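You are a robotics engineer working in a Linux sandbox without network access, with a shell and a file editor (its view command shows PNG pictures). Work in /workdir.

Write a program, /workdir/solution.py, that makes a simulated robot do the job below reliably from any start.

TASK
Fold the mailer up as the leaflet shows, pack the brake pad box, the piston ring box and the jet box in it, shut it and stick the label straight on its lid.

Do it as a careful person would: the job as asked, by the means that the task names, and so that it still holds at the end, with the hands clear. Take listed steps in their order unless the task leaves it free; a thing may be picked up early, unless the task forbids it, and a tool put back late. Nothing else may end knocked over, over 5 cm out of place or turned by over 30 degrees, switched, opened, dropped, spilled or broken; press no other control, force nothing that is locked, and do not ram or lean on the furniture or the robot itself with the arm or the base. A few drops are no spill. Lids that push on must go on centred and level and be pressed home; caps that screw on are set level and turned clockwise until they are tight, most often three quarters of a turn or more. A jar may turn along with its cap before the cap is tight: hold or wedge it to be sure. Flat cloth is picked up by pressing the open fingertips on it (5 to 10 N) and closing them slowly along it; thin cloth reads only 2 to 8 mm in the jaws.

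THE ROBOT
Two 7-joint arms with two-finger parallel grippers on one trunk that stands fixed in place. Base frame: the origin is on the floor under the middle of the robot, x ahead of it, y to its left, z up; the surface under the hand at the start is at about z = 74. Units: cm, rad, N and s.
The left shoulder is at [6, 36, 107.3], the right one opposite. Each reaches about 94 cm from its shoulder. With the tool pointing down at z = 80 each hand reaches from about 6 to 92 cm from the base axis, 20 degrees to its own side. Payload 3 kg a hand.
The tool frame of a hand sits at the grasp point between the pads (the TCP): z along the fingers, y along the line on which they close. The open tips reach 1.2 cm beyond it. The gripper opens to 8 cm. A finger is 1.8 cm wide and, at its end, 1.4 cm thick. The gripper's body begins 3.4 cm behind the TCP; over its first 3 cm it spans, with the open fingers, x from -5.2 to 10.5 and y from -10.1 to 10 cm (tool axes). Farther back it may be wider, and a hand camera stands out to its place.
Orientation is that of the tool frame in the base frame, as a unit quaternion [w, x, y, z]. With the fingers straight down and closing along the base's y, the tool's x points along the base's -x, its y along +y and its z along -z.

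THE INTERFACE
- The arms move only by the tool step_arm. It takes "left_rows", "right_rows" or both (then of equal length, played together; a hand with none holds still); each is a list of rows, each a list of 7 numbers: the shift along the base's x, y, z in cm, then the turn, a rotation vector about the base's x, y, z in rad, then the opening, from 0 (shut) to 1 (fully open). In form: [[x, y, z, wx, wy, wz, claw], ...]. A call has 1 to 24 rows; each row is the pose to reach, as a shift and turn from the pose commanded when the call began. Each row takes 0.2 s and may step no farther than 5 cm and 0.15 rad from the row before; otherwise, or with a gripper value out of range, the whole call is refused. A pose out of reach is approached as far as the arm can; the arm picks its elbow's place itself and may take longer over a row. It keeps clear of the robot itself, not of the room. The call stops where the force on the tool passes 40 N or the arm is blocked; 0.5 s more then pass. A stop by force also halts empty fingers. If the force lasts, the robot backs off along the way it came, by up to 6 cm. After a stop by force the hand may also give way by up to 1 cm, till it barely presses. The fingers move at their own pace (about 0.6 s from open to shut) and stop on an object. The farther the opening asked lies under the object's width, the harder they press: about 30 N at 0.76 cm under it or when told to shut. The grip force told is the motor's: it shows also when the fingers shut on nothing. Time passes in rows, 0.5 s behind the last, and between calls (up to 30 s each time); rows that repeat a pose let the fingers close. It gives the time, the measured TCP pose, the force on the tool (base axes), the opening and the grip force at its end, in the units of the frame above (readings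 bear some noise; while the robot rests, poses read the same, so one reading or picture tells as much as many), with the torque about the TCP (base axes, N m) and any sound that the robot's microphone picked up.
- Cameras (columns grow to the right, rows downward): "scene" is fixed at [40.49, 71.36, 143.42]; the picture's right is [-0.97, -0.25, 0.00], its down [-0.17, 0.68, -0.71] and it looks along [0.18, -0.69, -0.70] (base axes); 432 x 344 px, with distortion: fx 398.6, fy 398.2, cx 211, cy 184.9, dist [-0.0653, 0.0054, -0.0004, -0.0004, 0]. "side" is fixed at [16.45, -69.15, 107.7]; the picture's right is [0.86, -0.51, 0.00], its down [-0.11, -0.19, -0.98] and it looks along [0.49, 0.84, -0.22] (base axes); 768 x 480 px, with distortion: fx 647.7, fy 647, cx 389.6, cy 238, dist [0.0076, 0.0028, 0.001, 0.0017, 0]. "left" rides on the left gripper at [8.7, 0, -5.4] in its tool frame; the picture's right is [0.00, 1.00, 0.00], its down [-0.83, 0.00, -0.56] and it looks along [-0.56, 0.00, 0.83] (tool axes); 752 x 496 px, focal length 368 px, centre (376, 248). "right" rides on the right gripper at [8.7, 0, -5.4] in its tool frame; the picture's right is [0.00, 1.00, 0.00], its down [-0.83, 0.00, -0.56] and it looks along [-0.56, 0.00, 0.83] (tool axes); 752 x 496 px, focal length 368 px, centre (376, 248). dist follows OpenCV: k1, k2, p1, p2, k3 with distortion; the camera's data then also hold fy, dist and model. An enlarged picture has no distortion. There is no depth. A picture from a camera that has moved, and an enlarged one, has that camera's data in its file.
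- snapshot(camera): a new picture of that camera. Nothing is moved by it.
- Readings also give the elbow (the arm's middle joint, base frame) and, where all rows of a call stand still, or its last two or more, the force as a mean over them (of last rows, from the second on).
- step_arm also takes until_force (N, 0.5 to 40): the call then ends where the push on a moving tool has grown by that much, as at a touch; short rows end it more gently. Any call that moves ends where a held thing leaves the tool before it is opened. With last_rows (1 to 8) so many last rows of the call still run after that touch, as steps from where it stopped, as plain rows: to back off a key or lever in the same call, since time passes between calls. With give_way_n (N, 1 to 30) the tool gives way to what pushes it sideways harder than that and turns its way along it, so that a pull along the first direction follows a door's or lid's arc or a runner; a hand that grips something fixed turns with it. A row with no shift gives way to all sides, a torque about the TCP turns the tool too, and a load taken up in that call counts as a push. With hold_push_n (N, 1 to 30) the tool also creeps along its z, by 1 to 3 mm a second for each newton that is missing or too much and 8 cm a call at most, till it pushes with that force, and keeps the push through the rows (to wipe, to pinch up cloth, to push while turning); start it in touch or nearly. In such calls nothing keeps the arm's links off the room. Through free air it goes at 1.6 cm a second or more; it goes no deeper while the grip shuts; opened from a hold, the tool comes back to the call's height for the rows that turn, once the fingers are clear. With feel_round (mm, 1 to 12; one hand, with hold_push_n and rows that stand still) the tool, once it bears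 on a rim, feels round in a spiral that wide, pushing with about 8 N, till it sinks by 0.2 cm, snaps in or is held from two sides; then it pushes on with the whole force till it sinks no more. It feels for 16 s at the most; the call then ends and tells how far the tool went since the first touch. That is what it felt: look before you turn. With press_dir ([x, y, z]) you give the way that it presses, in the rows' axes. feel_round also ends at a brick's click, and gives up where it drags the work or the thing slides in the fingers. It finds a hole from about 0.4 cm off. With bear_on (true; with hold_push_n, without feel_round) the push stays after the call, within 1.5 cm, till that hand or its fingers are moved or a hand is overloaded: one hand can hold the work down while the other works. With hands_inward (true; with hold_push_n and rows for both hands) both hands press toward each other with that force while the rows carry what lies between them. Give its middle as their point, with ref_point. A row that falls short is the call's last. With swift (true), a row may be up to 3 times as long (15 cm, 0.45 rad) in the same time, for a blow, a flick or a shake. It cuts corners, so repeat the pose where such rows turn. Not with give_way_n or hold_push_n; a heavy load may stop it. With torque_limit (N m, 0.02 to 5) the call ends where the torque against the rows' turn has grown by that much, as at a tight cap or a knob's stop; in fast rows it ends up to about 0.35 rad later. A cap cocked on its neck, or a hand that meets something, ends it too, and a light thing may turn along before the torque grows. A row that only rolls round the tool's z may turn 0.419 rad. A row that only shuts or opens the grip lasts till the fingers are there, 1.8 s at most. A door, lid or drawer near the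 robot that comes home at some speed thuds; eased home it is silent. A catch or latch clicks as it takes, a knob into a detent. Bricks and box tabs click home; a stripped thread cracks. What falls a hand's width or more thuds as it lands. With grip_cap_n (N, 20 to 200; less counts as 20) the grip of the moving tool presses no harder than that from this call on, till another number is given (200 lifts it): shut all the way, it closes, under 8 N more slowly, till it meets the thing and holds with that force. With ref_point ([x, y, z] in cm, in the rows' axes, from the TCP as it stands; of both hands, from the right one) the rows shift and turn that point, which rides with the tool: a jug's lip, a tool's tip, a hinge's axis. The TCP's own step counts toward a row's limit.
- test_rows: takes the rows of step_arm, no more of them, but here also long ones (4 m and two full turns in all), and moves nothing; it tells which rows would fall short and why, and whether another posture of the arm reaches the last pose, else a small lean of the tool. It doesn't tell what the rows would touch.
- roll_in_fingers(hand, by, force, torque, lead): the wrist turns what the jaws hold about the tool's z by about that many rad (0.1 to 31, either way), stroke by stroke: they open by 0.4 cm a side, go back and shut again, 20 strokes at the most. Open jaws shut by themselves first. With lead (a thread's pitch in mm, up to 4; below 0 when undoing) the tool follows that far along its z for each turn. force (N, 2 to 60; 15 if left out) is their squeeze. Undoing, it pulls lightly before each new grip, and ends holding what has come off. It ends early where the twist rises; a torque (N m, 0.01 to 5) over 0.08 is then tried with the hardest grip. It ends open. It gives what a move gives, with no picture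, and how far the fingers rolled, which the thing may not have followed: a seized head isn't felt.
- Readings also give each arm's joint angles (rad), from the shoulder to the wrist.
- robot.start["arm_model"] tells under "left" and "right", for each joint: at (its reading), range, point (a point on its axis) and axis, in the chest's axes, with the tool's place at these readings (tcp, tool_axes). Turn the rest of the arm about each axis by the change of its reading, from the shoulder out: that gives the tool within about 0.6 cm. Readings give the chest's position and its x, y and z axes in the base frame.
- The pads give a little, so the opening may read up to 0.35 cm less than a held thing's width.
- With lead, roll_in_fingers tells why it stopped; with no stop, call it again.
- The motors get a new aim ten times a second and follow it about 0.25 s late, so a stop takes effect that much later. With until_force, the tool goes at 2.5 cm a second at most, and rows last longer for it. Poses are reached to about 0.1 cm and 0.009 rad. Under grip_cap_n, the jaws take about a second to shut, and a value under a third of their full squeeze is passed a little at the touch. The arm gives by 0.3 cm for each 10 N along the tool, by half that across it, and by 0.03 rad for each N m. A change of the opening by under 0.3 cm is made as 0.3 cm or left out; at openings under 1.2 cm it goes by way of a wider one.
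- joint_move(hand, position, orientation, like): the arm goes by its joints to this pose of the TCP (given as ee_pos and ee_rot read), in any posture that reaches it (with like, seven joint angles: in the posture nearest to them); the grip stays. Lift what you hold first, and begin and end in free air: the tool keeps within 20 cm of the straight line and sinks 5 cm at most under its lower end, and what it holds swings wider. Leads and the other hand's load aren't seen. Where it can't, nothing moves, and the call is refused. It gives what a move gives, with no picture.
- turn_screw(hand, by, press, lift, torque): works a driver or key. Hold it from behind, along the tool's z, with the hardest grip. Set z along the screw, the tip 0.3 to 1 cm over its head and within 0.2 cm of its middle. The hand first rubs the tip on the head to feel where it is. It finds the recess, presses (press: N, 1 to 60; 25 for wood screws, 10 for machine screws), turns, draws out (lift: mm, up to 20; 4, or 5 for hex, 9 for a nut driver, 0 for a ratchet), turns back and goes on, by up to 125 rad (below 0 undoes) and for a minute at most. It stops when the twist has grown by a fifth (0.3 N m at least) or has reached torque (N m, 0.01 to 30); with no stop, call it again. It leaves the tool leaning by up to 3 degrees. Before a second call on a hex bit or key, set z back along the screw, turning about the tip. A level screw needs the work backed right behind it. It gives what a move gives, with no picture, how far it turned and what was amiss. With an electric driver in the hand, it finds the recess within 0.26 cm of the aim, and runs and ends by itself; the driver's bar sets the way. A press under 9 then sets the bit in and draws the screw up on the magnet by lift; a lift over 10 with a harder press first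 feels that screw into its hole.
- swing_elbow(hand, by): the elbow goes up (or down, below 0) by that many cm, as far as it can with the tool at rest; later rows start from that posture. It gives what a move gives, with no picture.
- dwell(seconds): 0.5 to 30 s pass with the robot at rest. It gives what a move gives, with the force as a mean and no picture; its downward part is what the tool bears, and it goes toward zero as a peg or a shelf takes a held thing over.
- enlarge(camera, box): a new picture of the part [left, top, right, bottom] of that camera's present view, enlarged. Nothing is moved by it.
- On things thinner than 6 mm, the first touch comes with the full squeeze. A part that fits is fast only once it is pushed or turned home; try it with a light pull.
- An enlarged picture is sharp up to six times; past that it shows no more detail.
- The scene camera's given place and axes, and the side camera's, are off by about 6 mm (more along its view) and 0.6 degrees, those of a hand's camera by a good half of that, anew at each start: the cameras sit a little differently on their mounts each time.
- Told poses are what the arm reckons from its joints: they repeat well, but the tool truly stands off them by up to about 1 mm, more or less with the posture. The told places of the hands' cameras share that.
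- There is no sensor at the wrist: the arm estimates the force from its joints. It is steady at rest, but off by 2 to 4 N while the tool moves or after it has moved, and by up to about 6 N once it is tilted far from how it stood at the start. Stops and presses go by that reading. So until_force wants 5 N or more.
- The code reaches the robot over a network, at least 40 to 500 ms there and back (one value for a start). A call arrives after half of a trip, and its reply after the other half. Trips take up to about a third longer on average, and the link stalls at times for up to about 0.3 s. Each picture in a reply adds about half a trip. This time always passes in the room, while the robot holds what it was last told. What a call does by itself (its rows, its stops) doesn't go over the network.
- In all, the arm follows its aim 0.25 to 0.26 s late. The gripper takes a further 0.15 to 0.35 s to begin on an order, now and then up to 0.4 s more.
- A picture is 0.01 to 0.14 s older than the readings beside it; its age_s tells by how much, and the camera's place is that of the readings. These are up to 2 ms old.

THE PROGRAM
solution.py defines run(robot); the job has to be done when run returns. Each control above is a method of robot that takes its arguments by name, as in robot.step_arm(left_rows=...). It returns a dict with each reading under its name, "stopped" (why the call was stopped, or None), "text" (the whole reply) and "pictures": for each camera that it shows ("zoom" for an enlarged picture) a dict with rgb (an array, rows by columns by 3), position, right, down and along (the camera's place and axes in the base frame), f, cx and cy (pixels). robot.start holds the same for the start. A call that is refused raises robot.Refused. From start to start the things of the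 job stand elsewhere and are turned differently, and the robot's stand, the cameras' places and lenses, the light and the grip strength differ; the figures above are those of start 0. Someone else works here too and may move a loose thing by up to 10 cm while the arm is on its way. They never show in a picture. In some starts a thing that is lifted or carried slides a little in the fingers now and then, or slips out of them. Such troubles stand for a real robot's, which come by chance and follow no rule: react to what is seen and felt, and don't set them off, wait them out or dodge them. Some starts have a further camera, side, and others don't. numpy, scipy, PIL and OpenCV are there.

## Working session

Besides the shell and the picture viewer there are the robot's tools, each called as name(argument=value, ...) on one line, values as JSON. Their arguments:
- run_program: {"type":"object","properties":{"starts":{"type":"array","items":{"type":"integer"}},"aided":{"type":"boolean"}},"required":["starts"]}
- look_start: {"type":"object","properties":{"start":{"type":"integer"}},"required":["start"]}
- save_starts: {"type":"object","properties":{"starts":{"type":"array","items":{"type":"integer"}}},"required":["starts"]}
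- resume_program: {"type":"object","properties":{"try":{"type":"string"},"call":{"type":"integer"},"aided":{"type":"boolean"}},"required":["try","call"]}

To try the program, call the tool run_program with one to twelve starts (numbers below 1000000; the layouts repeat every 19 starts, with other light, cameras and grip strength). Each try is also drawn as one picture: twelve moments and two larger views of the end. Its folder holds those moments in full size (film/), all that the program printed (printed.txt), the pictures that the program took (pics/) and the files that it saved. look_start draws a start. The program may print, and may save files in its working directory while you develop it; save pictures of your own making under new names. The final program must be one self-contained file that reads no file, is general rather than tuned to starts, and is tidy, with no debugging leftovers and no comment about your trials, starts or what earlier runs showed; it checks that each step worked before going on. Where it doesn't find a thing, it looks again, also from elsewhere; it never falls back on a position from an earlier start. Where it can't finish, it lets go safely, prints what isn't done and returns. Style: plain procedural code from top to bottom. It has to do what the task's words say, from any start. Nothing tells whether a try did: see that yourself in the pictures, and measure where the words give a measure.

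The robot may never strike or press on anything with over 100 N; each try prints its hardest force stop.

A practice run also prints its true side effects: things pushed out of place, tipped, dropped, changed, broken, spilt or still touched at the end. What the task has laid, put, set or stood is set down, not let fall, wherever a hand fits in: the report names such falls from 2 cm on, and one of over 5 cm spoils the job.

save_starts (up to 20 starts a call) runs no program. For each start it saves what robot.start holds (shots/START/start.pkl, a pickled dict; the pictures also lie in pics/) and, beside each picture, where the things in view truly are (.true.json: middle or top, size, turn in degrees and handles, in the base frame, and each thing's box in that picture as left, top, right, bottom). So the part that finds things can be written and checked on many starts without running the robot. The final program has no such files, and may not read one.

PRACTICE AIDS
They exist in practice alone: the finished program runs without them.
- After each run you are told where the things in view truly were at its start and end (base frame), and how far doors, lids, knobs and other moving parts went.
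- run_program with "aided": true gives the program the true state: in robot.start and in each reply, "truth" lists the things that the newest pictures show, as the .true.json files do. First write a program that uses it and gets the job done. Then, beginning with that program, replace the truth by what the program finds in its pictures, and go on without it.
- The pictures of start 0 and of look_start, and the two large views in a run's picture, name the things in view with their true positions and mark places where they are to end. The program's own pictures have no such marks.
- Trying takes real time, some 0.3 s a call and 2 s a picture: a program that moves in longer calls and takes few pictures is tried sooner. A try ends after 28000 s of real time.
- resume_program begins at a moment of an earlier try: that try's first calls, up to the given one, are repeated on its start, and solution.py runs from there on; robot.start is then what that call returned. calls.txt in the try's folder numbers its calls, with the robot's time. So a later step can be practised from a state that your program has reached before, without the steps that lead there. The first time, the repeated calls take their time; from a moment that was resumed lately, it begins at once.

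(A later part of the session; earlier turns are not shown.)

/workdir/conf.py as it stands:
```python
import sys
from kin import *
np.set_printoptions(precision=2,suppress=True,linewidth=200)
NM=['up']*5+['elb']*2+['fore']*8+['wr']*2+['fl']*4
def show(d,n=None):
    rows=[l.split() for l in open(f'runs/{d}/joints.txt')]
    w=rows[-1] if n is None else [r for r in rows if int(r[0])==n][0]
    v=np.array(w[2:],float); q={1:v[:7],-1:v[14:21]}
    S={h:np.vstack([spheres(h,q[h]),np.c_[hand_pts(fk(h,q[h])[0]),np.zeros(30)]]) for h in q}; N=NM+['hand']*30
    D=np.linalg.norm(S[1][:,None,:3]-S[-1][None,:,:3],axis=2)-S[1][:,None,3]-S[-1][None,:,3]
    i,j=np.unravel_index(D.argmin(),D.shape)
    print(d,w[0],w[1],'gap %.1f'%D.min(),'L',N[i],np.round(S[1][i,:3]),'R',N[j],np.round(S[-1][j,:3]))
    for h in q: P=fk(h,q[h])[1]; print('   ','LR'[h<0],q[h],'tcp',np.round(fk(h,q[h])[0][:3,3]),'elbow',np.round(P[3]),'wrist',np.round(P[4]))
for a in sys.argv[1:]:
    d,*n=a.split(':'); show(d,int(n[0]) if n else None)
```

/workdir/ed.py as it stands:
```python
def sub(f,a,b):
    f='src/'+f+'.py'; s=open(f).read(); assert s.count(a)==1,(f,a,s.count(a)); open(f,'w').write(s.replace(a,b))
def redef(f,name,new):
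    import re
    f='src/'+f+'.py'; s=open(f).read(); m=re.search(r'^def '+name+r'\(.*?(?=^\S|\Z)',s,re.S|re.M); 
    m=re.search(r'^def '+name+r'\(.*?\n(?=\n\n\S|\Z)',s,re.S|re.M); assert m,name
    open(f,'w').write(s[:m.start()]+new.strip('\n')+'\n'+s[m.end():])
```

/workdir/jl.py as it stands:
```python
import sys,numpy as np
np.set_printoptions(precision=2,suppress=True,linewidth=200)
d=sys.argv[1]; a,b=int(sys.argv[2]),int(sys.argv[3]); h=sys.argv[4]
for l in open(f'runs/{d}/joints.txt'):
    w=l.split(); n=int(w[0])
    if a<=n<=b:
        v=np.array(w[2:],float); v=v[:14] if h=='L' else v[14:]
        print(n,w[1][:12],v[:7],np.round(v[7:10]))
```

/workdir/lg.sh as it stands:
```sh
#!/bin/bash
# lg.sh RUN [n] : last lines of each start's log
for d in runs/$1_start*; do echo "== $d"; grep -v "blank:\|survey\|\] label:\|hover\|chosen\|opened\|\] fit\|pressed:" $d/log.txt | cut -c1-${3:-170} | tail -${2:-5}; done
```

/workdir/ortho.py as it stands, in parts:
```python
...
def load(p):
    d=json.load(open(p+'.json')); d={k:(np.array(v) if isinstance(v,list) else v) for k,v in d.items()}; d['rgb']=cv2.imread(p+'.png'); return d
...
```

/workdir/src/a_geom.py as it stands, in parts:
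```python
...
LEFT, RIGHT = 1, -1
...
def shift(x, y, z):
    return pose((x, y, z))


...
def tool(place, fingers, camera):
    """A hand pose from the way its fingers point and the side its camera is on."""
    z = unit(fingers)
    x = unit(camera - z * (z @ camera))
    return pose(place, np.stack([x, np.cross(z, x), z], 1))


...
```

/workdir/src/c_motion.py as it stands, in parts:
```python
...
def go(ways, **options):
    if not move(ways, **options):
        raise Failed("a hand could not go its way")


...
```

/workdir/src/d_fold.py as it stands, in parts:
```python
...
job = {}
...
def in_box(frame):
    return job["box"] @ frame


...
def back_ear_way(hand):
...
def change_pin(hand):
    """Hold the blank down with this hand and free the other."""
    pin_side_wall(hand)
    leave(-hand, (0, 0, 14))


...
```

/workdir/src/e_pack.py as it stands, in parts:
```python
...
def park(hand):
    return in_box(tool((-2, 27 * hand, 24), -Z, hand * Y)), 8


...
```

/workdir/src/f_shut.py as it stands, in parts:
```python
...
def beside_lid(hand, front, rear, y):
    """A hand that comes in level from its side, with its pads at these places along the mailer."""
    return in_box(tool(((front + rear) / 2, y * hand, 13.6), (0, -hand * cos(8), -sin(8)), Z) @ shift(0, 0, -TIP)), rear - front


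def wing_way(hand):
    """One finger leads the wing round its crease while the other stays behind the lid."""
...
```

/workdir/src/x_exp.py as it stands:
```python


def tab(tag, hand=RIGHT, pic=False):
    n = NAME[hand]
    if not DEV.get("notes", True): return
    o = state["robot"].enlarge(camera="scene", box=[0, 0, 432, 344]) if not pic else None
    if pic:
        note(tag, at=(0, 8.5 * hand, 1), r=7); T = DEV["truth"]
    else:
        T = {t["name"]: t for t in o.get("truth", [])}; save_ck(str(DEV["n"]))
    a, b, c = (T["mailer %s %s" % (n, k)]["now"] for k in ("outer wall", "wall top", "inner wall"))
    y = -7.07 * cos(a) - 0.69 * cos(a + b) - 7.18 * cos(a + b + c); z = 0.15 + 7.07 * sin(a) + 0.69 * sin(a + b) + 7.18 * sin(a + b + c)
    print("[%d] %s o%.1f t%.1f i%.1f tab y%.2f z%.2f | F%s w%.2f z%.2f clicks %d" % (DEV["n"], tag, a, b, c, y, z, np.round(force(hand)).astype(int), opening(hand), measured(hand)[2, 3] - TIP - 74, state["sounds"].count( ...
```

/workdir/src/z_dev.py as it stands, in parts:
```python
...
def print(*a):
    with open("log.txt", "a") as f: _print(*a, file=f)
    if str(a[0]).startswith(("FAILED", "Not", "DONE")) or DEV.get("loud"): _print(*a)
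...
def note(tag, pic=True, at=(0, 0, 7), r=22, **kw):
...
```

run_program(starts=[3,9,10,16], aided=true)

```text
start 3: the program ran to its end; ended at 728 s after 369 calls; force stops 0; side effects: parcel lid is still touched; parcel left dust is still touched; parcel right dust is still touched; picture: runs/061_start3/film.png
truly, at the start (base frame, cm): mailer middle [48.6, -11.9, 74.1], turned -72.0 degrees; brake pad box middle [54.6, 18.9, 74.9], turned -107.0 degrees; mailer inside top [49.0, -11.7, 74.3], turned -72.0 degrees; piston ring box middle [74.1, 15.2, 74.8], turned 80.0 degrees; jet box middle [64.2, 17.4, 74.8], turned 9.0 degrees; label middle [60.6, -40.9, 81.5], turned -61.0 degrees; mailer right outer wall middle [52.8, -24.6, 74.1], turned to 0.0 degrees (shut 90.0, open 0.0); mailer right wall top middle [54.1, -28.3, 74.2], turned to -0.0 degrees (shut 90.0, open 0.0); mailer right front ear middle [43.4, -26.5, 74.1], turned to -0.0 degrees (shut 90.0, open 0.0); mailer right inner wall middle [55.3, -31.9, 74.1], turned to -0.0 degrees (shut 90.0, open 0.0); mailer left inner wall middle [42.0, 8.2, 74.1], turned to 0.0 degrees (shut 90.0, open 0.0); mailer right back ear middle [61.6, -20.5, 74.2], turned to 0.0 degrees (shut 90.0, open 0.0); mailer left wall top middle [43.2, 4.5, 74.1], turned to 0.0 degrees (shut 90.0, open 0.0); label feeder middle [64.2, -38.9, 77.7], turned -61.0 degrees; mailer front wall middle [39.4, -14.9, 74.1], turned to 0.0 degrees (shut 90.0, open 0.0); mailer left back ear middle [53.8, 2.8, 74.2], turned to 0.0 degrees (shut 90.0, open 0.0)
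truly, at the end (base frame, cm): mailer middle [43.0, -10.0, 74.1], turned -96.0 degrees; brake pad box middle [43.4, -6.0, 75.2], turned -96.0 degrees; mailer inside top [43.4, -10.0, 74.3], turned -96.0 degrees; piston ring box middle [45.0, -13.3, 75.1], turned 81.0 degrees; jet box middle [40.3, -12.5, 75.1], turned -10.0 degrees; label middle [60.6, -40.9, 81.5], turned -61.0 degrees; mailer left lid wing middle [49.5, -4.5, 87.3], turned to 172.0 degrees (shut 90.0, open 0.0); mailer right lid wing middle [46.2, -20.6, 87.3], turned to 54.0 degrees (shut 90.0, open 0.0); mailer lid middle [49.3, -10.6, 87.2], turned to -1.0 degrees (shut 90.0, open 0.0); mailer left wall top middle [43.9, -0.5, 81.3], turned to 88.9 degrees (shut 90.0, open 0.0); mailer right wall top middle [42.1, -19.5, 81.3], turned to 88.2 degrees (shut 90.0, open 0.0); mailer left back ear middle [47.3, -0.9, 77.6], turned to 90.0 degrees (shut 90.0, open 0.0); mailer tuck flap middle [49.6, -10.6, 96.4], turned to 0.0 degrees (shut 90.0, open 0.0); mailer right back ear middle [45.4, -19.8, 77.6], turned to 89.6 degrees (shut 90.0, open 0.0); mailer left inner wall middle [43.9, -0.9, 77.8], turned to 90.5 degrees (shut 90.0, open 0.0); mailer left outer wall middle [43.9, -0.2, 77.7], turned to 89.6 degrees (shut 90.0, open 0.0)
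truly, parts that move: mailer right outer wall turns from 90 (shut) to 0 (open) degrees: 0 at the start, -0.3 to 90.5 on the way, 89.6 at the end; mailer right wall top turns from 90 (shut) to 0 (open) degrees: -0 at the start, -0.3 to 89.6 on the way, 88.2 at the end; mailer right front ear turns from 90 (shut) to 0 (open) degrees: -0 at the start, -27.8 to 172 on the way, 89.6 at the end; mailer right inner wall turns from 90 (shut) to 0 (open) degrees: -0 at the start, -0 to 108.4 on the way, 91 at the end; mailer left inner wall turns from 90 (shut) to 0 (open) degrees: 0 at the start, 0 to 107 on the way, 90.5 at the end; mailer right back ear turns from 90 (shut) to 0 (open) degrees: 0 at the start, 0 to 172 on the way, 89.6 at the end; mailer left wall top turns from 90 (shut) to 0 (open) degrees: 0 at the start, -0.3 to 98.9 on the way, 88.9 at the end; mailer front wall turns from 90 (shut) to 0 (open) degrees: 0 at the start, -35.7 to 147.8 on the way, 90.1 at the end
FAILED in fold_wing(RIGHT) the fingers missed a wing [1333, 703]

start 9: the program ran to its end; ended at 398 s after 170 calls; force stops 2, the hardest at 72 N; side effects: parcel left dust is still touched; parcel left back ear is still touched; parcel right inner is still touched; parcel left inner is still touched; parcel right dust is still touched; picture: runs/061_start9/film.png
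truly, at the start (base frame, cm): mailer middle [36.4, 14.7, 74.1], turned -100.0 degrees; brake pad box middle [54.9, 31.3, 74.9], turned -80.0 degrees; mailer inside top [36.8, 14.7, 74.3], turned -100.0 degrees; piston ring box middle [70.5, 35.0, 74.8], turned 149.0 degrees; jet box middle [69.9, 25.4, 74.8], turned 162.0 degrees; label middle [53.0, -18.5, 81.5], turned -111.0 degrees; label feeder middle [56.7, -20.0, 77.7], turned -111.0 degrees; mailer left inner wall middle [40.1, 35.5, 74.1], turned to 0.0 degrees (shut 90.0, open 0.0); mailer leaflet middle [82.4, 7.5, 88.5], turned -91.0 degrees; mailer left wall top middle [39.4, 31.8, 74.1], turned to 0.0 degrees (shut 90.0, open 0.0); mailer right lid wing middle [53.4, 0.2, 74.1], turned to 0.0 degrees (shut 90.0, open 0.0); mailer left outer wall middle [38.8, 27.9, 74.1], turned to 0.0 degrees (shut 90.0, open 0.0); mailer left back ear middle [48.0, 25.1, 74.1], turned to 0.0 degrees (shut 90.0, open 0.0); mailer tuck flap middle [64.4, 9.8, 74.1], turned to -0.0 degrees (shut 90.0, open 0.0); mailer right back ear middle [43.7, 1.0, 74.1], turned to 0.0 degrees (shut 90.0, open 0.0); mailer left front ear middle [29.1, 28.5, 74.1], turned to -0.0 degrees (shut 90.0, open 0.0)
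truly, at the end (base frame, cm): mailer middle [28.9, 12.6, 74.6], turned -87.0 degrees; brake pad box middle [54.9, 31.3, 74.9], turned -80.0 degrees; mailer inside top [29.3, 12.7, 74.7], turned -87.0 degrees; piston ring box middle [70.5, 35.0, 74.8], turned 149.0 degrees; jet box middle [69.9, 25.4, 74.8], turned 162.0 degrees; label middle [53.0, -18.5, 81.5], turned -111.0 degrees; mailer left back ear middle [34.5, 25.1, 78.4], turned to -0.9 degrees (shut 90.0, open 0.0); mailer right wall top middle [30.0, -4.6, 74.2], turned to 0.4 degrees (shut 90.0, open 0.0); mailer right inner wall middle [30.2, -8.4, 74.1], turned to 0.5 degrees (shut 90.0, open 0.0); mailer right outer wall middle [29.8, -0.7, 74.2], turned to 1.0 degrees (shut 90.0, open 0.0); mailer left outer wall middle [28.1, 26.0, 74.8], turned to -4.1 degrees (shut 90.0, open 0.0); mailer left wall top middle [27.9, 29.9, 74.6], turned to -0.0 degrees (shut 90.0, open 0.0); mailer right back ear middle [33.0, 3.6, 77.8], turned to 97.5 degrees (shut 90.0, open 0.0); mailer left lid wing middle [35.5, 23.9, 88.0], turned to -7.3 degrees (shut 90.0, open 0.0); mailer left front ear middle [24.8, 21.3, 78.5], turned to 100.5 degrees (shut 90.0, open 0.0); mailer left inner wall middle [27.7, 33.7, 74.5], turned to 0.4 degrees (shut 90.0, open 0.0)
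truly, parts that move: mailer left inner wall turns from 90 (shut) to 0 (open) degrees: 0 at the start, 0 to 0.4 on the way, 0.4 at the end; mailer left wall top turns from 90 (shut) to 0 (open) degrees: 0 at the start, -0.3 to 0.1 on the way, -0 at the end; mailer right lid wing turns from 90 (shut) to 0 (open) degrees: 0 at the start, 0 to 0.1 on the way, 0.1 at the end; mailer left outer wall turns from 90 (shut) to 0 (open) degrees: 0 at the start, -4.1 to 0.6 on the way, -4.1 at the end; mailer left back ear turns from 90 (shut) to 0 (open) degrees: 0 at the start, -0.9 to 9.1 on the way, -0.9 at the end; mailer tuck flap turns from 90 (shut) to 0 (open) degrees: -0 at the start, -0 to 0.1 on the way, 0.1 at the end; mailer right back ear turns from 90 (shut) to 0 (open) degrees: 0 at the start, 0 to 172 on the way, 97.5 at the end; mailer left front ear turns from 90 (shut) to 0 (open) degrees: -0 at the start, -41.9 to 172 on the way, 100.5 at the end
FAILED in fold_back_ears a hand could not go its way [997, 951, 563]

start 10: the program ran to its end; ended at 66 s after 49 calls; force stops 0; side effects: parcel is still touched; parcel front is still touched; parcel right side is still touched; parcel right roll is still touched; picture: runs/061_start10/film.png
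truly, at the start (base frame, cm): mailer middle [43.2, -5.6, 74.1], turned -82.0 degrees; brake pad box middle [59.4, 22.4, 74.9], turned 0.0 degrees; mailer inside top [43.6, -5.5, 74.3], turned -82.0 degrees; piston ring box middle [75.8, 19.4, 74.8], turned -114.0 degrees; jet box middle [67.3, 15.3, 74.8], turned -96.0 degrees; label middle [58.5, -30.2, 81.5], turned -100.0 degrees; label feeder middle [62.5, -30.9, 77.7], turned -100.0 degrees; mailer left lid wing middle [60.8, 8.3, 74.1], turned to 0.0 degrees (shut 90.0, open 0.0); mailer right back ear middle [54.3, -16.4, 74.1], turned to 0.0 degrees (shut 90.0, open 0.0); mailer right lid wing middle [63.8, -14.2, 74.1], turned to 0.0 degrees (shut 90.0, open 0.0); mailer left back ear middle [51.0, 7.9, 74.1], turned to 0.0 degrees (shut 90.0, open 0.0); mailer right wall top middle [45.5, -22.7, 74.1], turned to 0.0 degrees (shut 90.0, open 0.0); mailer right outer wall middle [45.0, -18.8, 74.1], turned to 0.0 degrees (shut 90.0, open 0.0); mailer right inner wall middle [46.1, -26.5, 74.1], turned to 0.0 degrees (shut 90.0, open 0.0); mailer back wall middle [52.8, -4.2, 74.1], turned to -0.0 degrees (shut 90.0, open 0.0); mailer lid middle [62.3, -2.9, 74.1], turned to -0.0 degrees (shut 90.0, open 0.0)
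truly, at the end (base frame, cm): mailer middle [43.9, -5.3, 74.1], turned -89.0 degrees; brake pad box middle [59.4, 22.4, 74.9], turned 0.0 degrees; mailer inside top [44.3, -5.2, 74.3], turned -89.0 degrees; piston ring box middle [75.8, 19.4, 74.8], turned -114.0 degrees; jet box middle [67.3, 15.3, 74.8], turned -96.0 degrees; label middle [58.5, -30.2, 81.5], turned -100.0 degrees; mailer right outer wall middle [44.3, -18.7, 74.1], turned to -0.0 degrees (shut 90.0, open 0.0); mailer right wall top middle [44.4, -22.5, 74.1], turned to 0.0 degrees (shut 90.0, open 0.0); mailer front wall middle [35.6, -5.5, 76.9], turned to 51.0 degrees (shut 90.0, open 0.0); mailer left front ear middle [35.3, 6.8, 76.8], turned to 0.0 degrees (shut 90.0, open 0.0); mailer right front ear middle [36.0, -17.7, 76.8], turned to 1.3 degrees (shut 90.0, open 0.0); mailer right back ear middle [53.8, -17.3, 74.2], turned to 1.4 degrees (shut 90.0, open 0.0); mailer right inner wall middle [44.5, -26.4, 74.2], turned to 0.0 degrees (shut 90.0, open 0.0); mailer left outer wall middle [43.6, 8.1, 74.2], turned to 0.1 degrees (shut 90.0, open 0.0); mailer back wall middle [53.6, -5.0, 74.2], turned to 0.0 degrees (shut 90.0, open 0.0); mailer left wall top middle [43.5, 12.0, 74.2], turned to -0.0 degrees (shut 90.0, open 0.0)
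truly, parts that move: mailer left lid wing turns from 90 (shut) to 0 (open) degrees: 0 at the start, 0 to 0 on the way, 0 at the end; mailer right back ear turns from 90 (shut) to 0 (open) degrees: 0 at the start, 0 to 1.4 on the way, 1.4 at the end; mailer right lid wing turns from 90 (shut) to 0 (open) degrees: 0 at the start, 0 to 0 on the way, 0 at the end; mailer left back ear turns from 90 (shut) to 0 (open) degrees: 0 at the start, 0 to 0 on the way, 0 at the end; mailer right wall top turns from 90 (shut) to 0 (open) degrees: 0 at the start, 0 to 0.1 on the way, 0 at the end; mailer right outer wall turns from 90 (shut) to 0 (open) degrees: 0 at the start, 0 to 0.4 on the way, -0 at the end; mailer right inner wall turns from 90 (shut) to 0 (open) degrees: 0 at the start, 0 to 0 on the way, 0 at the end; mailer back wall turns from 90 (shut) to 0 (open) degrees: -0 at the start, -0 to -0 on the way, 0 at the end
FAILED in take_front_wall the fingers missed the front wall [801, 703]

start 16: the program ran to its end; ended at 74 s after 49 calls; force stops 0; side effects: parcel is still touched; parcel front is still touched; parcel left side is still touched; parcel left roll is still touched; picture: runs/061_start16/film.png
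truly, at the start (base frame, cm): mailer middle [40.5, -6.9, 74.1], turned -99.0 degrees; brake pad box middle [57.3, 16.9, 74.9], turned 71.0 degrees; mailer inside top [40.9, -7.0, 74.3], turned -99.0 degrees; piston ring box middle [68.6, 14.4, 74.8], turned 147.0 degrees; jet box middle [60.0, 8.4, 74.8], turned -85.0 degrees; label middle [56.4, -37.9, 81.5], turned -70.0 degrees; mailer right back ear middle [48.1, -20.5, 74.1], turned to 0.0 degrees (shut 90.0, open 0.0); label feeder middle [60.2, -36.5, 77.7], turned -70.0 degrees; mailer right inner wall middle [37.3, -27.8, 74.1], turned to 0.0 degrees (shut 90.0, open 0.0); mailer right wall top middle [37.9, -24.0, 74.1], turned to 0.0 degrees (shut 90.0, open 0.0); mailer right outer wall middle [38.5, -20.2, 74.1], turned to 0.0 degrees (shut 90.0, open 0.0); mailer right lid wing middle [57.8, -21.1, 74.1], turned to 0.0 degrees (shut 90.0, open 0.0); mailer back wall middle [50.1, -8.4, 74.1], turned to -0.0 degrees (shut 90.0, open 0.0); mailer right front ear middle [29.2, -17.6, 74.1], turned to -0.0 degrees (shut 90.0, open 0.0); mailer lid middle [59.5, -9.8, 74.1], turned to -0.0 degrees (shut 90.0, open 0.0); mailer left inner wall middle [43.7, 13.9, 74.1], turned to 0.0 degrees (shut 90.0, open 0.0)
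truly, at the end (base frame, cm): mailer middle [38.7, -7.1, 74.1], turned -93.0 degrees; brake pad box middle [57.3, 16.9, 74.9], turned 71.0 degrees; mailer inside top [39.1, -7.1, 74.3], turned -93.0 degrees; piston ring box middle [68.6, 14.4, 74.8], turned 147.0 degrees; jet box middle [60.1, 9.0, 74.8], turned -92.0 degrees; label middle [56.4, -37.9, 81.5], turned -70.0 degrees; mailer left outer wall middle [39.4, 6.3, 74.1], turned to -0.0 degrees (shut 90.0, open 0.0); mailer left wall top middle [39.6, 10.2, 74.1], turned to 0.1 degrees (shut 90.0, open 0.0); mailer front wall middle [30.6, -6.7, 77.1], turned to 55.8 degrees (shut 90.0, open 0.0); mailer right front ear middle [30.0, -18.9, 77.0], turned to 0.0 degrees (shut 90.0, open 0.0); mailer left front ear middle [31.3, 5.6, 77.0], turned to 1.3 degrees (shut 90.0, open 0.0); mailer left back ear middle [48.9, 4.6, 74.2], turned to 1.3 degrees (shut 90.0, open 0.0); mailer left inner wall middle [39.8, 14.0, 74.2], turned to 0.0 degrees (shut 90.0, open 0.0); mailer right outer wall middle [38.0, -20.5, 74.2], turned to 0.1 degrees (shut 90.0, open 0.0); mailer back wall middle [48.4, -7.6, 74.1], turned to 0.0 degrees (shut 90.0, open 0.0); mailer right wall top middle [37.8, -24.4, 74.2], turned to -0.0 degrees (shut 90.0, open 0.0)
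truly, parts that move: mailer right back ear turns from 90 (shut) to 0 (open) degrees: 0 at the start, 0 to 0 on the way, 0 at the end; mailer right inner wall turns from 90 (shut) to 0 (open) degrees: 0 at the start, 0 to 0 on the way, 0 at the end; mailer right wall top turns from 90 (shut) to 0 (open) degrees: 0 at the start, 0 to 0 on the way, -0 at the end; mailer right outer wall turns from 90 (shut) to 0 (open) degrees: 0 at the start, -0.1 to 0.1 on the way, 0.1 at the end; mailer right lid wing turns from 90 (shut) to 0 (open) degrees: 0 at the start, 0 to 0 on the way, 0 at the end; mailer back wall turns from 90 (shut) to 0 (open) degrees: -0 at the start, -0 to -0 on the way, 0 at the end; mailer right front ear turns from 90 (shut) to 0 (open) degrees: -0 at the start, -0 to -0 on the way, 0 at the end; mailer lid turns from 90 (shut) to 0 (open) degrees: -0 at the start, -0 to -0 on the way, -0 at the end
FAILED in take_front_wall the fingers missed the front wall [801, 703]
```

```bash
cd /workdir && cut -c1-220 runs/061_start3/log.txt | grep -v "blank:\|^before" ; ./lg.sh 061 12 220 | sed -n '1,27p;41,60p'
```

```text
[11] survey:  M=[-0.1 -0.   0.  -0.2  0. ]  | L[-1  0  1] 8.00 R[-1 -1  0] 8.00 share=1.0 contrast=0.24 edge=35.7
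[17] label:  M=[-0.1 -0.   0.  -0.2  0. ]  | L[1 2 1] 8.00 R[-1  0  0] 8.00 xy=[ 60.7 -41. ] yaw=29.1 share=1.0
[48] pinch the front wall: F=62 M=[ 0.8  0.   0.  -2.   0. ]  | L[0 0 4] 0.48 R[ 1 -2 14] 8.00
[59] flipped: B=133 F=-35 M=[ 10.8   0.3   4.6   0.  133. ]  | L[ 6 -2 10] 0.29 R[ 1 -2 12] 0.00
[75] side: B=62 F=50 M=[ 0.  -0.1  0.1  0.4  0. ]  | L[ 0 -2 -1] 8.00 R[-6 -2 22] 7.04 share=1.0
[83] set: F=88 Lfe=-13 Rfe=-13 M=[ 0.4 -0.1  0.1 -0.6  0. ]  | L[1 0 0] 0.00 R[-3 -2 22] 7.04
  #87 stopped in row 4 (left hand): the held thing left the tool; the comman 
[98] pinch a front ear: F=88 Lfe=172 Rfe=-13 M=[ 0.2 -0.1  0.1  0.4  0. ]  | L[ 3 -2  0] 0.80 R[-3 -1 22] 7.04
[103] ear set: F=84 Lfe=100 Rfe=-13 M=[ 0.2 -0.1  0.1  0.4  0. ]  | L[ 1 -2  0] 4.83 R[-3 -2 23] 7.04
  #115 stopped in row 3 (right hand): the held thing left the tool; the comma 
[126] pinch a front ear: F=88 Lfe=100 Rfe=172 M=[ 0.2 -0.1  0.1  0.4  0. ]  | L[-5  3 21] 7.07 R[ 2  1 -1] 0.80
[131] ear set: F=84 Lfe=100 Rfe=100 M=[ 0.2 -0.1  0.1  0.4  0. ]  | L[-5  4 24] 7.07 R[ 0  0 -1] 4.83
[142] pinch a back ear: B=89 Rbe=172 Rfe=100 Rw=-5 M=[ 0.1 -0.1  0.  -0.6  0. ]  | L[-3  2 22] 7.07 R[ 3 -4  2] 0.54
[145] released: Lfe=100 Rbe=96 M=[ 0.1 -0.1  0.1 -0.6  0. ]  | L[-2  3 20] 7.07 R[0 0 0] 5.47
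  #163 stopped in row 2 (left hand): the held thing left the tool; the comman 
[167] pinch a back ear: B=89 Lbe=172 Lfe=100 Lw=-5 Rbe=96 M=[ 0.1 -0.1  0.   0.4  0. ]  | L[4 5 1] 0.51 R[-4 -3 22] 6.98
[171] side: B=88 F=83 Lbe=172 Lfe=100 Lw=-6 lid=-7 M=[-0.1  0.1  0.1  0.5  0. ]  | L[ 0 -1  3] 0.48 R[ 0  1 -1] 7.97 share=1.0
[186] opened: B=88 Lbe=172 Lw=-6 Rbe=96 Rfe=99 Ri=10 Rt=23 M=[-0.2  0.2  0.  -0.5  0. ]  | L[-1  2  0] 0.48 R[0 0 3] 4.54
[188] 140: B=88 Lbe=172 Lfe=100 Lw=-6 Rbe=95 Rfe=92 Ri=54 Rt=84 M=[-0.2  0.1  0.1 -0.5  0. ]  | L[1 1 2] 0.48 R[0 1 4] 3.20
[192] closed o89.9 t71.8 i108.3 tab y0.64 z0.26 | F[ 0  1 -2] w0.93 z3.49 clicks 0
  #193  heard: click, click
[194] inward o90.3 t79.9 i100.4 tab y0.64 z0.16 | F[0 1 8] w1.28 z3.33 clicks 2
[197] pressed 2.74 o89.6 t89.4 i90.0 tab y0.77 z0.05 | F[-2  1  3] w1.79 z2.79 clicks 2
[201] off: B=88 Lbe=172 Lfe=100 Lw=-7 Ri=90 Rt=89 M=[-0.1  0.1  0.1  0.5  0. ]  | L[-1  0  1] 0.48 R[ 1  0 -2] 3.49 clicks=2
[205] pinch the front wall: B=88 F=89 Lbe=172 Lfe=100 Lw=-7 Ri=90 Rt=89 M=[-0.1  0.1  0.1  0.5  0. ]  | L[-2  1  0] 0.48 R[0 1 0] 0.29
[208] released: B=88 Lfe=100 Ri=90 Rt=89 M=[-0.1  0.1  0.1  0.5  0. ]  | L[1 0 1] 5.54 R[0 0 0] 0.29
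[212] side: B=88 Lfe=100 Ri=90 Rt=89 M=[ 0.  -0.   0.1  0.2  0. ]  | L[2 0 0] 8.00 R[-2  1  0] 0.29 share=1.0
[227] opened: Lbe=103 Lfe=101 Li=11 Lo=91 Lt=23 Ri=90 Rt=89 M=[ 0.1 -0.1  0.1  0.2  0. ]  | L[1 0 5] 4.54 R[ 0 -1 -1] 0.29
[229] 140: Lbe=94 Lfe=95 Li=38 Lt=99 Ri=90 Rt=89 M=[ 0.1 -0.1  0.1  0.2  0. ]  | L[ 0 -2  3] 3.04 R[ 1  2 -1] 0.29
[233] closed o89.7 t70.1 i105.6 tab y1.19 z0.30 | F[-1 -4  3] w1.22 z3.56 clicks 0
[235] inward o90.3 t73.3 i106.8 tab y0.65 z0.23 | F[-2 -2  9] w1.28 z3.39 clicks 0
  #236  heard: click, click
[237] closed o89.7 t80.2 i100.1 tab y0.64 z0.16 | F[ 0 -3  2] w0.96 z3.53 clicks 2
[239] inward o90.3 t80.6 i99.7 tab y0.64 z0.15 | F[-2 -2  9] w1.31 z3.41 clicks 2
[242] pressed 2.75 o89.6 t89.1 i90.3 tab y0.77 z0.06 | F[ 0 -1  2] w1.76 z2.80 clicks 2
[246] off: Li=90 Lt=89 Ri=90 Rt=89 M=[ 0.  -0.   0.1  0.2  0. ]  | L[-1  0  1] 3.46 R[ 0  0 -2] 0.29 clicks=2
[252] chosen: Ri=90 Rt=89 M=[ 0.1 -0.1  0.   0.2  0. ]  | L[0 0 1] 8.00 R[0 0 0] 8.00 room=1.18 leaf=3015
[258] hover: Li=90 Lt=89 Rt=89 M=[ 0.1 -0.1  0.   0.2  0. ]  | L[-1  0  0] 8.00 R[ 1  0 -1] 8.00 xy=[54.7 18.8] yaw=-17.4 misfit=0.02
[269] lowered: B=89 Li=90 Lt=89 Ri=90 M=[-0.1 -0.1  0.   0.3  0. ] b[0.22, 3.49, 2.3] | L[-1  0 -1] 4.90 R[0 0 0] 8.00
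[277] chosen: Ri=90 Rt=89 M=[-0.1 -0.   0.   0.4  0. ] b[0.23, 3.59, 1.2] | L[0 0 0] 8.00 R[0 0 0] 8.00 room=1.19 leaf=3015
[283] hover: Ri=90 Rt=89 M=[-0.1 -0.   0.   0.4  0. ] b[0.23, 3.59, 1.2] | L[-1  1  0] 8.00 R[0 0 0] 8.00 xy=[74.2 15.2] yaw=79.4 misfit=0.03
[294] chosen: Ri=90 Rt=89 M=[-0.1 -0.   0.   0.4  0. ] b[0.23, 3.59, 1.2] | L[0 0 2] 7.97 R[ 1  1 -1] 8.00 room=1.19 leaf=3015
[300] hover: Ri=90 Rt=89 M=[-0.1 -0.   0.   0.4  0. ] b[0.23, 3.59, 1.2] | L[-2  0  1] 7.97 R[-1 -1  0] 8.00 xy=[78.7 10.1] yaw=-6.99 misfit=0.03
[311] lowered: B=89 Li=90 Ri=90 Rt=89 M=[-0.1  0.   0.   0.4  0. ] b[0.23, 3.59, 1.2] p[2.4, -2.89, 2.3] | L[ 0 -1  1] 5.06 R[ 0  0 -1] 8.00
[319] chosen: Ri=90 Rt=89 M=[-0.1  0.   0.   0.5  0. ] b[0.24, 3.89, 1.2] p[2.29, -3.18, 1.1] | L[ 0 -1  1] 7.97 R[ 0 -1  0] 8.00 room=1.19 leaf=3015
[325] hover: Ri=90 Rt=89 M=[-0.1  0.   0.   0.5  0. ] b[0.24, 3.89, 1.2] p[2.29, -3.18, 1.1] | L[0 0 0] 7.97 R[1 0 0] 8.00 xy=[64.3 17.4] yaw=8.63 misfit=0.02
[336] lowered: B=89 Li=90 Ri=90 Rt=89 M=[-0.1 -0.   0.   0.5  0. ] b[0.23, 3.79, 1.2] p[2.79, -3.3, 1.1] j[-1.89, -2.64, 2.7] | L[1 0 1] 6.40 R[0 0 0] 8.00
[346] pinch a side wall: B=89 Li=90 Ri=91 Rt=90 M=[-0.1  0.1  0.1 -0.5  0. ] b[0.17, 3.8, 1.2] p[2.94, -3.25, 1.1] j[-1.85, -3.07, 1.2] | L[0 2 2] 8.00 R[ 1 -1  1] 0.96
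[355] pinch a wing: Lw=172 Lt=89 Ri=91 Rt=90 M=[ 0.   0.   0.1 -0.5  0. ] b[0.17, 3.9, 1.2] p[2.84, -3.25, 1.1] j[-1.95, -2.97, 1.2] | L[-1  1  2] 0.67 R[ 1 -2  0] 0.96
[358] off: Lw=172 Lt=89 Ri=91 Rt=88 M=[ 0.1  0.   0.  -0.5  0. ] b[0.17, 3.9, 1.2] p[2.84, -3.25, 1.1] j[-1.95, -2.97, 1.1] | L[-1  0  1] 0.64 R[ 1  0 -1] 3.46 clicks=2
[368] pinch a wing: Li=90 Lw=172 Lt=89 Rw=54 Rt=88 M=[-0.5  1.5  0.  -7.5  0. ] b[-0.02, 4.02, 1.2] p[2.33, -3.07, 1.1] j[-2.42, -2.77, 1.1] | L[-1 14  4] 0.86 R[ -1 -15   0] 0.00
FAILED in fold_wing(RIGHT) the fingers missed a wing [1333, 703]
[369] failed: Li=90 Lw=172 Lt=89 Rw=54 Rt=88 M=[-0.5  1.5  0.  -7.5  0. ] b[-0.02, 4.02, 1.2] p[2.33, -3.07, 1.1] j[-2.42, -2.77, 1.1] | L[-1 14  4] 0.86 R[ -1 -15   0] 0.00
== runs/061_start10
[48] pinch the front wall: F=51 M=[ 1.6 -0.1  0.  -6.2  0. ]  | L[0 0 5] 0.84 R[ 4  0 14] 8.00
FAILED in take_front_wall the fingers missed the front wall [801, 703]
[49] failed: F=51 M=[ 1.6 -0.1  0.  -6.2  0. ]  | L[0 0 5] 0.84 R[ 4  0 14] 8.00
== runs/061_start16
[48] pinch the front wall: F=56 M=[ 1.3 -0.1  0.1  3.8  0. ]  | L[ 2  0 15] 8.00 R[1 2 4] 0.72
FAILED in take_front_wall the fingers missed the front wall [801, 703]
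[49] failed: F=56 M=[ 1.3 -0.1  0.1  3.8  0. ]  | L[ 2  0 15] 8.00 R[1 2 4] 0.72
== runs/061_start3
[239] inward o90.3 t80.6 i99.7 tab y0.64 z0.15 | F[-2 -2  9] w1.31 z3.41 clicks 2
[242] pressed 2.75 o89.6 t89.1 i90.3 tab y0.77 z0.06 | F[ 0 -1  2] w1.76 z2.80 clicks 2
[246] off: Li=90 Lt=89 Ri=90 Rt=89 M=[ 0.  -0.   0.1  0.2  0. ]  | L[-1  0  1] 3.46 R[ 0  0 -2] 0.29 clicks=2
[269] lowered: B=89 Li=90 Lt=89 Ri=90 M=[-0.1 -0.1  0.   0.3  0. ] b[0.22, 3.49, 2.3] | L[-1  0 -1] 4.90 R[0 0 0] 8.00
[311] lowered: B=89 Li=90 Ri=90 Rt=89 M=[-0.1  0.   0.   0.4  0. ] b[0.23, 3.59, 1.2] p[2.4, -2.89, 2.3] | L[ 0 -1  1] 5.06 R[ 0  0 -1] 8.00
[336] lowered: B=89 Li=90 Ri=90 Rt=89 M=[-0.1 -0.   0.   0.5  0. ] b[0.23, 3.79, 1.2] p[2.79, -3.3, 1.1] j[-1.89, -2.64, 2.7] | L[1 0 1] 6.40 R[0 0 0] 8.00
[346] pinch a side wall: B=89 Li=90 Ri=91 Rt=90 M=[-0.1  0.1  0.1 -0.5  0. ] b[0.17, 3.8, 1.2] p[2.94, -3.25, 1.1] j[-1.85, -3.07, 1.2] | L[0 2 2] 8.00 R[ 1 -1  1] 0.96
[355] pinch a wing: Lw=172 Lt=89 Ri=91 Rt=90 M=[ 0.   0.   0.1 -0.5  0. ] b[0.17, 3.9, 1.2] p[2.84, -3.25, 1.1] j[-1.95, -2.97, 1.2] | L[-1  1  2] 0.67 R[ 1 -2  0] 0.96
[358] off: Lw=172 Lt=89 Ri=91 Rt=88 M=[ 0.1  0.   0.  -0.5  0. ] b[0.17, 3.9, 1.2] p[2.84, -3.25, 1.1] j[-1.95, -2.97, 1.1] | L[-1  0  1] 0.64 R[ 1  0 -1] 3.46 clicks=2
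[368] pinch a wing: Li=90 Lw=172 Lt=89 Rw=54 Rt=88 M=[-0.5  1.5  0.  -7.5  0. ] b[-0.02, 4.02, 1.2] p[2.33, -3.07, 1.1] j[-2.42, -2.77, 1.1] | L[-1 14  4] 0.86 R[ -1 -15   0] 0.00
FAILED in fold_wing(RIGHT) the fingers missed a wing [1333, 703]
[369] failed: Li=90 Lw=172 Lt=89 Rw=54 Rt=88 M=[-0.5  1.5  0.  -7.5  0. ] b[-0.02, 4.02, 1.2] p[2.33, -3.07, 1.1] j[-2.42, -2.77, 1.1] | L[-1 14  4] 0.86 R[ -1 -15   0] 0.00
== runs/061_start9
[124] pinch a front ear: Lfe=101 Rfe=172 M=[0.  0.3 0.1 0.2 0. ]  | L[-1  2 22] 7.03 R[1 0 0] 0.69
before l j[-0.7, -0.77, 1.06, 3.03, 0.97, 0.82, -2.14] e[ -4  18 133] f[ 0  0 -1] r j[0.75, 0.43, 0.31, 2.41, -0.38, 0.35, -0.17] e[ 19 -20 133] f[ 0 -1 -1]
after clock: 294.0 l j[-0.7, -0.76, 1.06, 3.03, 0.96, 0.82, -2.14] e[ -4  18 133] f[ 0  0 -1] r j[0.75, 0.43, 0.31, 2.41, -0.38, 0.35, -0.17] e[ 19 -20 133] f[ 0 -1  0]
[137] ear set: F=87 Lfe=101 Rfe=104 M=[-0.3  0.5  0.1  2.   0. ]  | L[-2 -3 24] 6.99 R[ 0 -2 -1] 4.83
  #146 stopped in row 2 (right hand): the held thing left the tool; the comma 
```

```bash
cd /workdir && cut -c1-250 runs/061_start9/log.txt | tail -12; python3 jl.py 061_start9 150 170 L; python3 jl.py 061_start3 358 369 R; python3 conf.py 061_start3:365
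```

```text
[124] pinch a front ear: Lfe=101 Rfe=172 M=[0.  0.3 0.1 0.2 0. ]  | L[-1  2 22] 7.03 R[1 0 0] 0.69
before l j[-0.7, -0.77, 1.06, 3.03, 0.97, 0.82, -2.14] e[ -4  18 133] f[ 0  0 -1] r j[0.75, 0.43, 0.31, 2.41, -0.38, 0.35, -0.17] e[ 19 -20 133] f[ 0 -1 -1]
after clock: 294.0 l j[-0.7, -0.76, 1.06, 3.03, 0.96, 0.82, -2.14] e[ -4  18 133] f[ 0  0 -1] r j[0.75, 0.43, 0.31, 2.41, -0.38, 0.35, -0.17] e[ 19 -20 133] f[ 0 -1  0]
[137] ear set: F=87 Lfe=101 Rfe=104 M=[-0.3  0.5  0.1  2.   0. ]  | L[-2 -3 24] 6.99 R[ 0 -2 -1] 4.83
  #146 stopped in row 2 (right hand): the held thing left the tool; the comma 
[150] pinch a back ear: B=87 Rbe=172 Rfe=103 M=[-0.5  0.6  0.1  2.   0. ]  | L[-1 -1 23] 6.99 R[ 1 -4  2] 0.42
[153] released: Lfe=101 Rbe=98 M=[-0.5  0.6  0.1  2.   0. ]  | L[-2  0 24] 6.99 R[-3 -2  0] 5.46
before l j[-1.83, -0.5, 2.31, 2.83, 1.67, 0.36, -2.72] e[ 17  18 132] f[-2  0 23] r j[0.41, -0.06, 0.44, 2.67, 0.06, 0.53, -0.77] e[ 10 -31 139] f[-1 -1  0]
  #166 stopped in row 20 (right hand): the force on the tool passed its limit stops so far: 1, the hardest at 72 N 
  #168 stopped in row 15 (left hand): the force on the tool passed its limit  stops so far: 2, the hardest at 72 N 
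FAILED in fold_back_ears a hand could not go its way [997, 951, 563]
[170] failed: Lfe=100 Lw=-7 Lo=-4 Rbe=98 M=[-4.  -2.1  0.5  3.   2. ]  | L[-1  4 -1] 0.34 R[ -7 -11  23] 6.95
151 go [-1.83 -0.5   2.31  2.83  1.67  0.36 -2.72] [34. 34. 75.]
152 go [-1.83 -0.5   2.31  2.83  1.67  0.36 -2.72] [34. 34. 75.]
154 go [-1.83 -0.5   2.31  2.83  1.67  0.36 -2.72] [34. 34. 75.]
155 go [-1.83 -0.5   2.31  2.83  1.67  0.36 -2.72] [34. 34. 75.]
156 travel [-1.83 -0.5   2.31  2.83  1.67  0.36 -2.72] [34. 34. 76.]
157 go [-1.83 -0.5   2.31  2.83  1.67  0.36 -2.72] [34. 34. 76.]
158 go [-1.83 -0.5   2.31  2.83  1.67  0.36 -2.72] [34. 34. 76.]
159 press_down [-1.83 -0.5   2.31  2.83  1.67  0.36 -2.72] [34. 34. 76.]
160 move [-1.83 -0.5   2.31  2.83  1.67  0.37 -2.72] [34. 34. 75.]
161 press_down [-1.83 -0.5   2.31  2.83  1.67  0.37 -2.72] [34. 34. 76.]
162 go [-0.73 -0.74  1.1   3.03  1.    0.8  -2.16] [34. 34. 89.]
163 go [-1.33 -0.52  1.04  2.79  1.09  1.31 -0.5 ] [38. 37. 92.]
164 go [-1.36  0.49  1.03  2.73  0.82  0.67  0.47] [39. 32. 81.]
165 go [-1.25  0.64  0.96  2.71  0.83  0.52  0.44] [39. 30. 78.]
166 go [-1.32  0.71  0.96  2.79  0.87  0.45  0.34] [35. 29. 77.]
167 move [-1.32  0.71  0.96  2.79  0.86  0.46  0.34] [35. 29. 77.]
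168 go [-1.35  0.82  0.95  2.79  0.89  0.52  0.27] [34. 25. 78.]
169 move [-1.34  0.82  0.95  2.79  0.88  0.52  0.27] [34. 25. 78.]
359 go [ 0.35 -0.31 -0.52  2.66  0.29  0.84 -1.12] [ 45. -37.  97.]
360 go [ 0.16  0.51 -0.59  2.15  1.29  1.87  0.45] [ 54. -34.  94.]
361 go [ 0.18  0.62 -0.5   2.15  1.38  1.81  0.36] [ 54. -31.  88.]
362 go [ 0.27  0.58 -0.48  2.21  1.46  1.74  0.37] [ 54. -25.  88.]
363 go [ 0.31  0.49 -0.45  2.35  1.48  1.68  0.33] [ 50. -22.  88.]
364 go [ 0.32  0.49 -0.45  2.35  1.48  1.67  0.32] [ 49. -22.  88.]
365 go [ 0.34  0.48 -0.41  2.35  1.52  1.64  0.33] [ 50. -20.  88.]
366 go [ 0.34  0.49 -0.41  2.35  1.52  1.64  0.34] [ 50. -20.  88.]
367 set_jaws [ 0.34  0.48 -0.41  2.35  1.54  1.64  0.34] [ 50. -19.  88.]
061_start3 365 go gap 14.0 L hand [50. -4. 88.] R hand [ 50. -18.  88.]
    L [ 1.    0.57 -0.55  2.26  2.12  1.48  0.47] tcp [50. -3. 88.] elbow [ 22.  19. 130.] wrist [46. 16. 99.]
    R [ 0.34  0.48 -0.41  2.35  1.52  1.64  0.33] tcp [ 50. -20.  88.] elbow [ 27. -32. 132.] wrist [ 48. -39.  99.]
```

```bash
cd /workdir && cat >> src/x_exp.py <<'E'


def x_wing(hand):
    outside, behind = (beside_lid(hand, 9.0, 10.3, y) for y in (18, 12.9))
    go({hand: [park(hand), (shift(*(4 * hand * job["box"][:3, 1] + 6 * Z)) @ outside[0], 1.3), outside]})
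    go({hand: behind}, step=2)
    way = wing_way(hand)
    for k in range(0, 27, 3):
        go({hand: way[k:k + 3]}, step=0.5 if k < 18 else 0.25)
        note("w%d" % (5 * (k + 2)), at=(5, 0, 12), r=18)


def x_ear(hand):
    way = [(in_box(p), width) for p, width in back_ear_way(hand)]
    for k in range(2, 29, 3):
        go({hand: way[k:k + 3]}, step=0.6)
        note("e%d" % (5 * (k - 3)), at=(3, 8, 3), r=18)
E
python3 build.py "x_wing(RIGHT)" 061_start3 let_go_of_wallRIGHT2 "{'cam':'side','loud':True}"; ls runs/061_start9/ | grep ck_ | tr '\n' ' '; python3 -c "
import pickle
for s in (3,9,16,10):
    print(s,list(pickle.load(open('runs/061_start%d/ck_survey.pkl'%s,'rb'))['cams']))"
```

```text
resume 061_start3 call 358
ck_102.pkl ck_11.pkl ck_124.pkl ck_137.pkl ck_150.pkl ck_153.pkl ck_17.pkl ck_170.pkl ck_21.pkl ck_26.pkl ck_30.pkl ck_35.pkl ck_42.pkl ck_53.pkl ck_69.pkl ck_84.pkl ck_97.pkl ck_crease_back_wall.pkl ck_drag_to_edge.pkl ck_fold_front_ears.pkl ck_locate_label.pkl ck_survey.pkl ck_take_front_wall.pkl 3 ['side', 'scene']
9 ['side', 'scene']
16 ['side', 'scene']
10 ['side', 'scene']
```

resume_program(try="061_start3", call=358, aided=true)

```text
start 3: the program ran to its end; ended at 732 s after 23 calls; force stops 0; side effects: parcel lid is still touched; parcel right dust is still touched; parcel left dust is still touched; picture: runs/062_start3/film.png
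truly, at the start (base frame, cm): mailer middle [48.6, -11.9, 74.1], turned -72.0 degrees; brake pad box middle [54.6, 18.9, 74.9], turned -107.0 degrees; mailer inside top [49.0, -11.7, 74.3], turned -72.0 degrees; piston ring box middle [74.1, 15.2, 74.8], turned 80.0 degrees; jet box middle [64.2, 17.4, 74.8], turned 9.0 degrees; label middle [60.6, -40.9, 81.5], turned -61.0 degrees; mailer right outer wall middle [52.8, -24.6, 74.1], turned to 0.0 degrees (shut 90.0, open 0.0); mailer right wall top middle [54.1, -28.3, 74.2], turned to -0.0 degrees (shut 90.0, open 0.0); mailer right front ear middle [43.4, -26.5, 74.1], turned to -0.0 degrees (shut 90.0, open 0.0); mailer right inner wall middle [55.3, -31.9, 74.1], turned to -0.0 degrees (shut 90.0, open 0.0); mailer left inner wall middle [42.0, 8.2, 74.1], turned to 0.0 degrees (shut 90.0, open 0.0); mailer right back ear middle [61.6, -20.5, 74.2], turned to 0.0 degrees (shut 90.0, open 0.0); mailer left wall top middle [43.2, 4.5, 74.1], turned to 0.0 degrees (shut 90.0, open 0.0); label feeder middle [64.2, -38.9, 77.7], turned -61.0 degrees; mailer front wall middle [39.4, -14.9, 74.1], turned to 0.0 degrees (shut 90.0, open 0.0); mailer left back ear middle [53.8, 2.8, 74.2], turned to 0.0 degrees (shut 90.0, open 0.0)
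truly, at the end (base frame, cm): mailer middle [42.4, -8.8, 74.1], turned -102.0 degrees; brake pad box middle [43.4, -5.0, 75.2], turned -102.0 degrees; mailer inside top [42.8, -8.9, 74.3], turned -102.0 degrees; piston ring box middle [44.2, -12.4, 75.1], turned 75.0 degrees; jet box middle [39.7, -11.2, 75.1], turned -14.0 degrees; label middle [60.6, -40.9, 81.5], turned -61.0 degrees; mailer left lid wing middle [49.7, -4.2, 87.3], turned to 172.0 degrees (shut 90.0, open 0.0); mailer right lid wing middle [45.5, -21.0, 87.3], turned to 17.7 degrees (shut 90.0, open 0.0); mailer lid middle [48.7, -10.2, 87.2], turned to -1.8 degrees (shut 90.0, open 0.0); mailer left wall top middle [44.4, 0.5, 81.3], turned to 89.0 degrees (shut 90.0, open 0.0); mailer left back ear middle [47.8, -0.2, 77.6], turned to 90.0 degrees (shut 90.0, open 0.0); mailer tuck flap middle [49.1, -10.2, 96.4], turned to 0.0 degrees (shut 90.0, open 0.0); mailer right wall top middle [40.4, -18.1, 81.3], turned to 88.3 degrees (shut 90.0, open 0.0); mailer right back ear middle [43.7, -18.8, 77.6], turned to 89.5 degrees (shut 90.0, open 0.0); mailer left inner wall middle [44.4, 0.1, 77.8], turned to 90.4 degrees (shut 90.0, open 0.0); mailer left outer wall middle [44.5, 0.8, 77.7], turned to 89.6 degrees (shut 90.0, open 0.0)
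truly, parts that move: mailer right outer wall turns from 90 (shut) to 0 (open) degrees: 0 at the start, -0.3 to 90.5 on the way, 89.6 at the end; mailer right wall top turns from 90 (shut) to 0 (open) degrees: -0 at the start, -0.3 to 89.6 on the way, 88.3 at the end; mailer right front ear turns from 90 (shut) to 0 (open) degrees: -0 at the start, -27.8 to 172 on the way, 89.6 at the end; mailer right inner wall turns from 90 (shut) to 0 (open) degrees: -0 at the start, -0 to 108.4 on the way, 91 at the end; mailer left inner wall turns from 90 (shut) to 0 (open) degrees: 0 at the start, 0 to 107 on the way, 90.4 at the end; mailer right back ear turns from 90 (shut) to 0 (open) degrees: 0 at the start, 0 to 172 on the way, 89.5 at the end; mailer left wall top turns from 90 (shut) to 0 (open) degrees: 0 at the start, -0.3 to 98.9 on the way, 89 at the end; mailer front wall turns from 90 (shut) to 0 (open) degrees: 0 at the start, -35.7 to 147.8 on the way, 90.1 at the end
[365] w10: Li=90 Lw=172 Lt=89 Rw=8 Rt=88 M=[ 0.2 -0.   0.  -0.5  0. ] | L[-2  0  0] 0.64 R[ 1 -3  0] 1.28
[367] w25: Li=90 Lw=172 Lt=89 Rw=9 Rt=88 M=[-0.2  0.3  0.  -3.5  0. ] | L[-2  1  0] 0.74 R[ 1 -4  0] 1.63
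[369] w40: Li=90 Lw=172 Lt=89 Rw=10 Rt=88 M=[-0.6  0.7  0.  -6.5  0. ] | L[-2  2  0] 0.83 R[ 1 -4  0] 2.59
[371] w55: Li=90 Lw=172 Lt=89 Rw=11 Rt=88 M=[-0.9  1.   0.  -9.5  0. ] | L[-2  3  0] 0.90 R[ 2 -6 -1] 3.30
[373] w70: Li=90 Lw=172 Lt=89 Rw=10 Rt=88 M=[ -1.2   1.2   0.  -11.5   0. ] | L[-2  3  0] 0.93 R[ 1 -7 -1] 3.58
[375] w85: Li=90 Lw=172 Lt=89 lid=-2 Rw=11 Rt=88 M=[ -1.4   1.7   0.1 -13.5   0. ] | L[-4  7  0] 1.02 R[ 2 -9 -1] 4.19
[377] w100: Li=90 Lw=172 Lt=89 lid=-2 Rw=7 Rt=88 M=[ -1.5   2.5   0.1 -16.5   0. ] | L[-3 12  3] 1.12 R[  0 -18  -1] 4.64
[379] w115: Li=90 Lw=172 Lt=89 lid=-2 Rw=9 Rt=88 M=[ -1.3   2.8   0.  -15.5   0. ] | L[ 0 20  4] 1.12 R[ -3 -23  -2] 4.10
[381] w130: Li=90 Lw=172 Lt=89 lid=-2 Rw=18 Rt=88 M=[ -1.1   2.7   0.  -13.5   0. ] | L[ 2 22  4] 1.06 R[ -4 -28   2] 3.07
DONE 381
```

```bash
cd /workdir && python3 - <<'E'
from ed import *
redef('x_exp','x_ear','''def x_ear(hand):
    go({RIGHT: in_box(tool((1, -24, 18), -Z, -Y))})
    change_pin(RIGHT)
    way = [(in_box(p), width) for p, width in back_ear_way(hand)]
    above = shift(*(4 * hand * job["box"][:3, 1] + 14 * Z)) @ way[0][0]
    go({hand: [(in_box(tool((1, 24 * hand, 18), -Z, hand * Y)), 7), above, shift(0, 0, 3) @ way[0][0]]})
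    go({hand: way[:2]}, step=1.0)
    for k in range(2, 29, 3):
        go({hand: way[k:k + 3]}, step=0.6)
        note("e%d" % (5 * (k - 3)), at=(3, 6, 3), r=18)
''')
E
python3 build.py "x_ear(LEFT)" 061_start9 153 "{'cam':'scene','loud':True}"
```

```text
resume 061_start9 call 153
```

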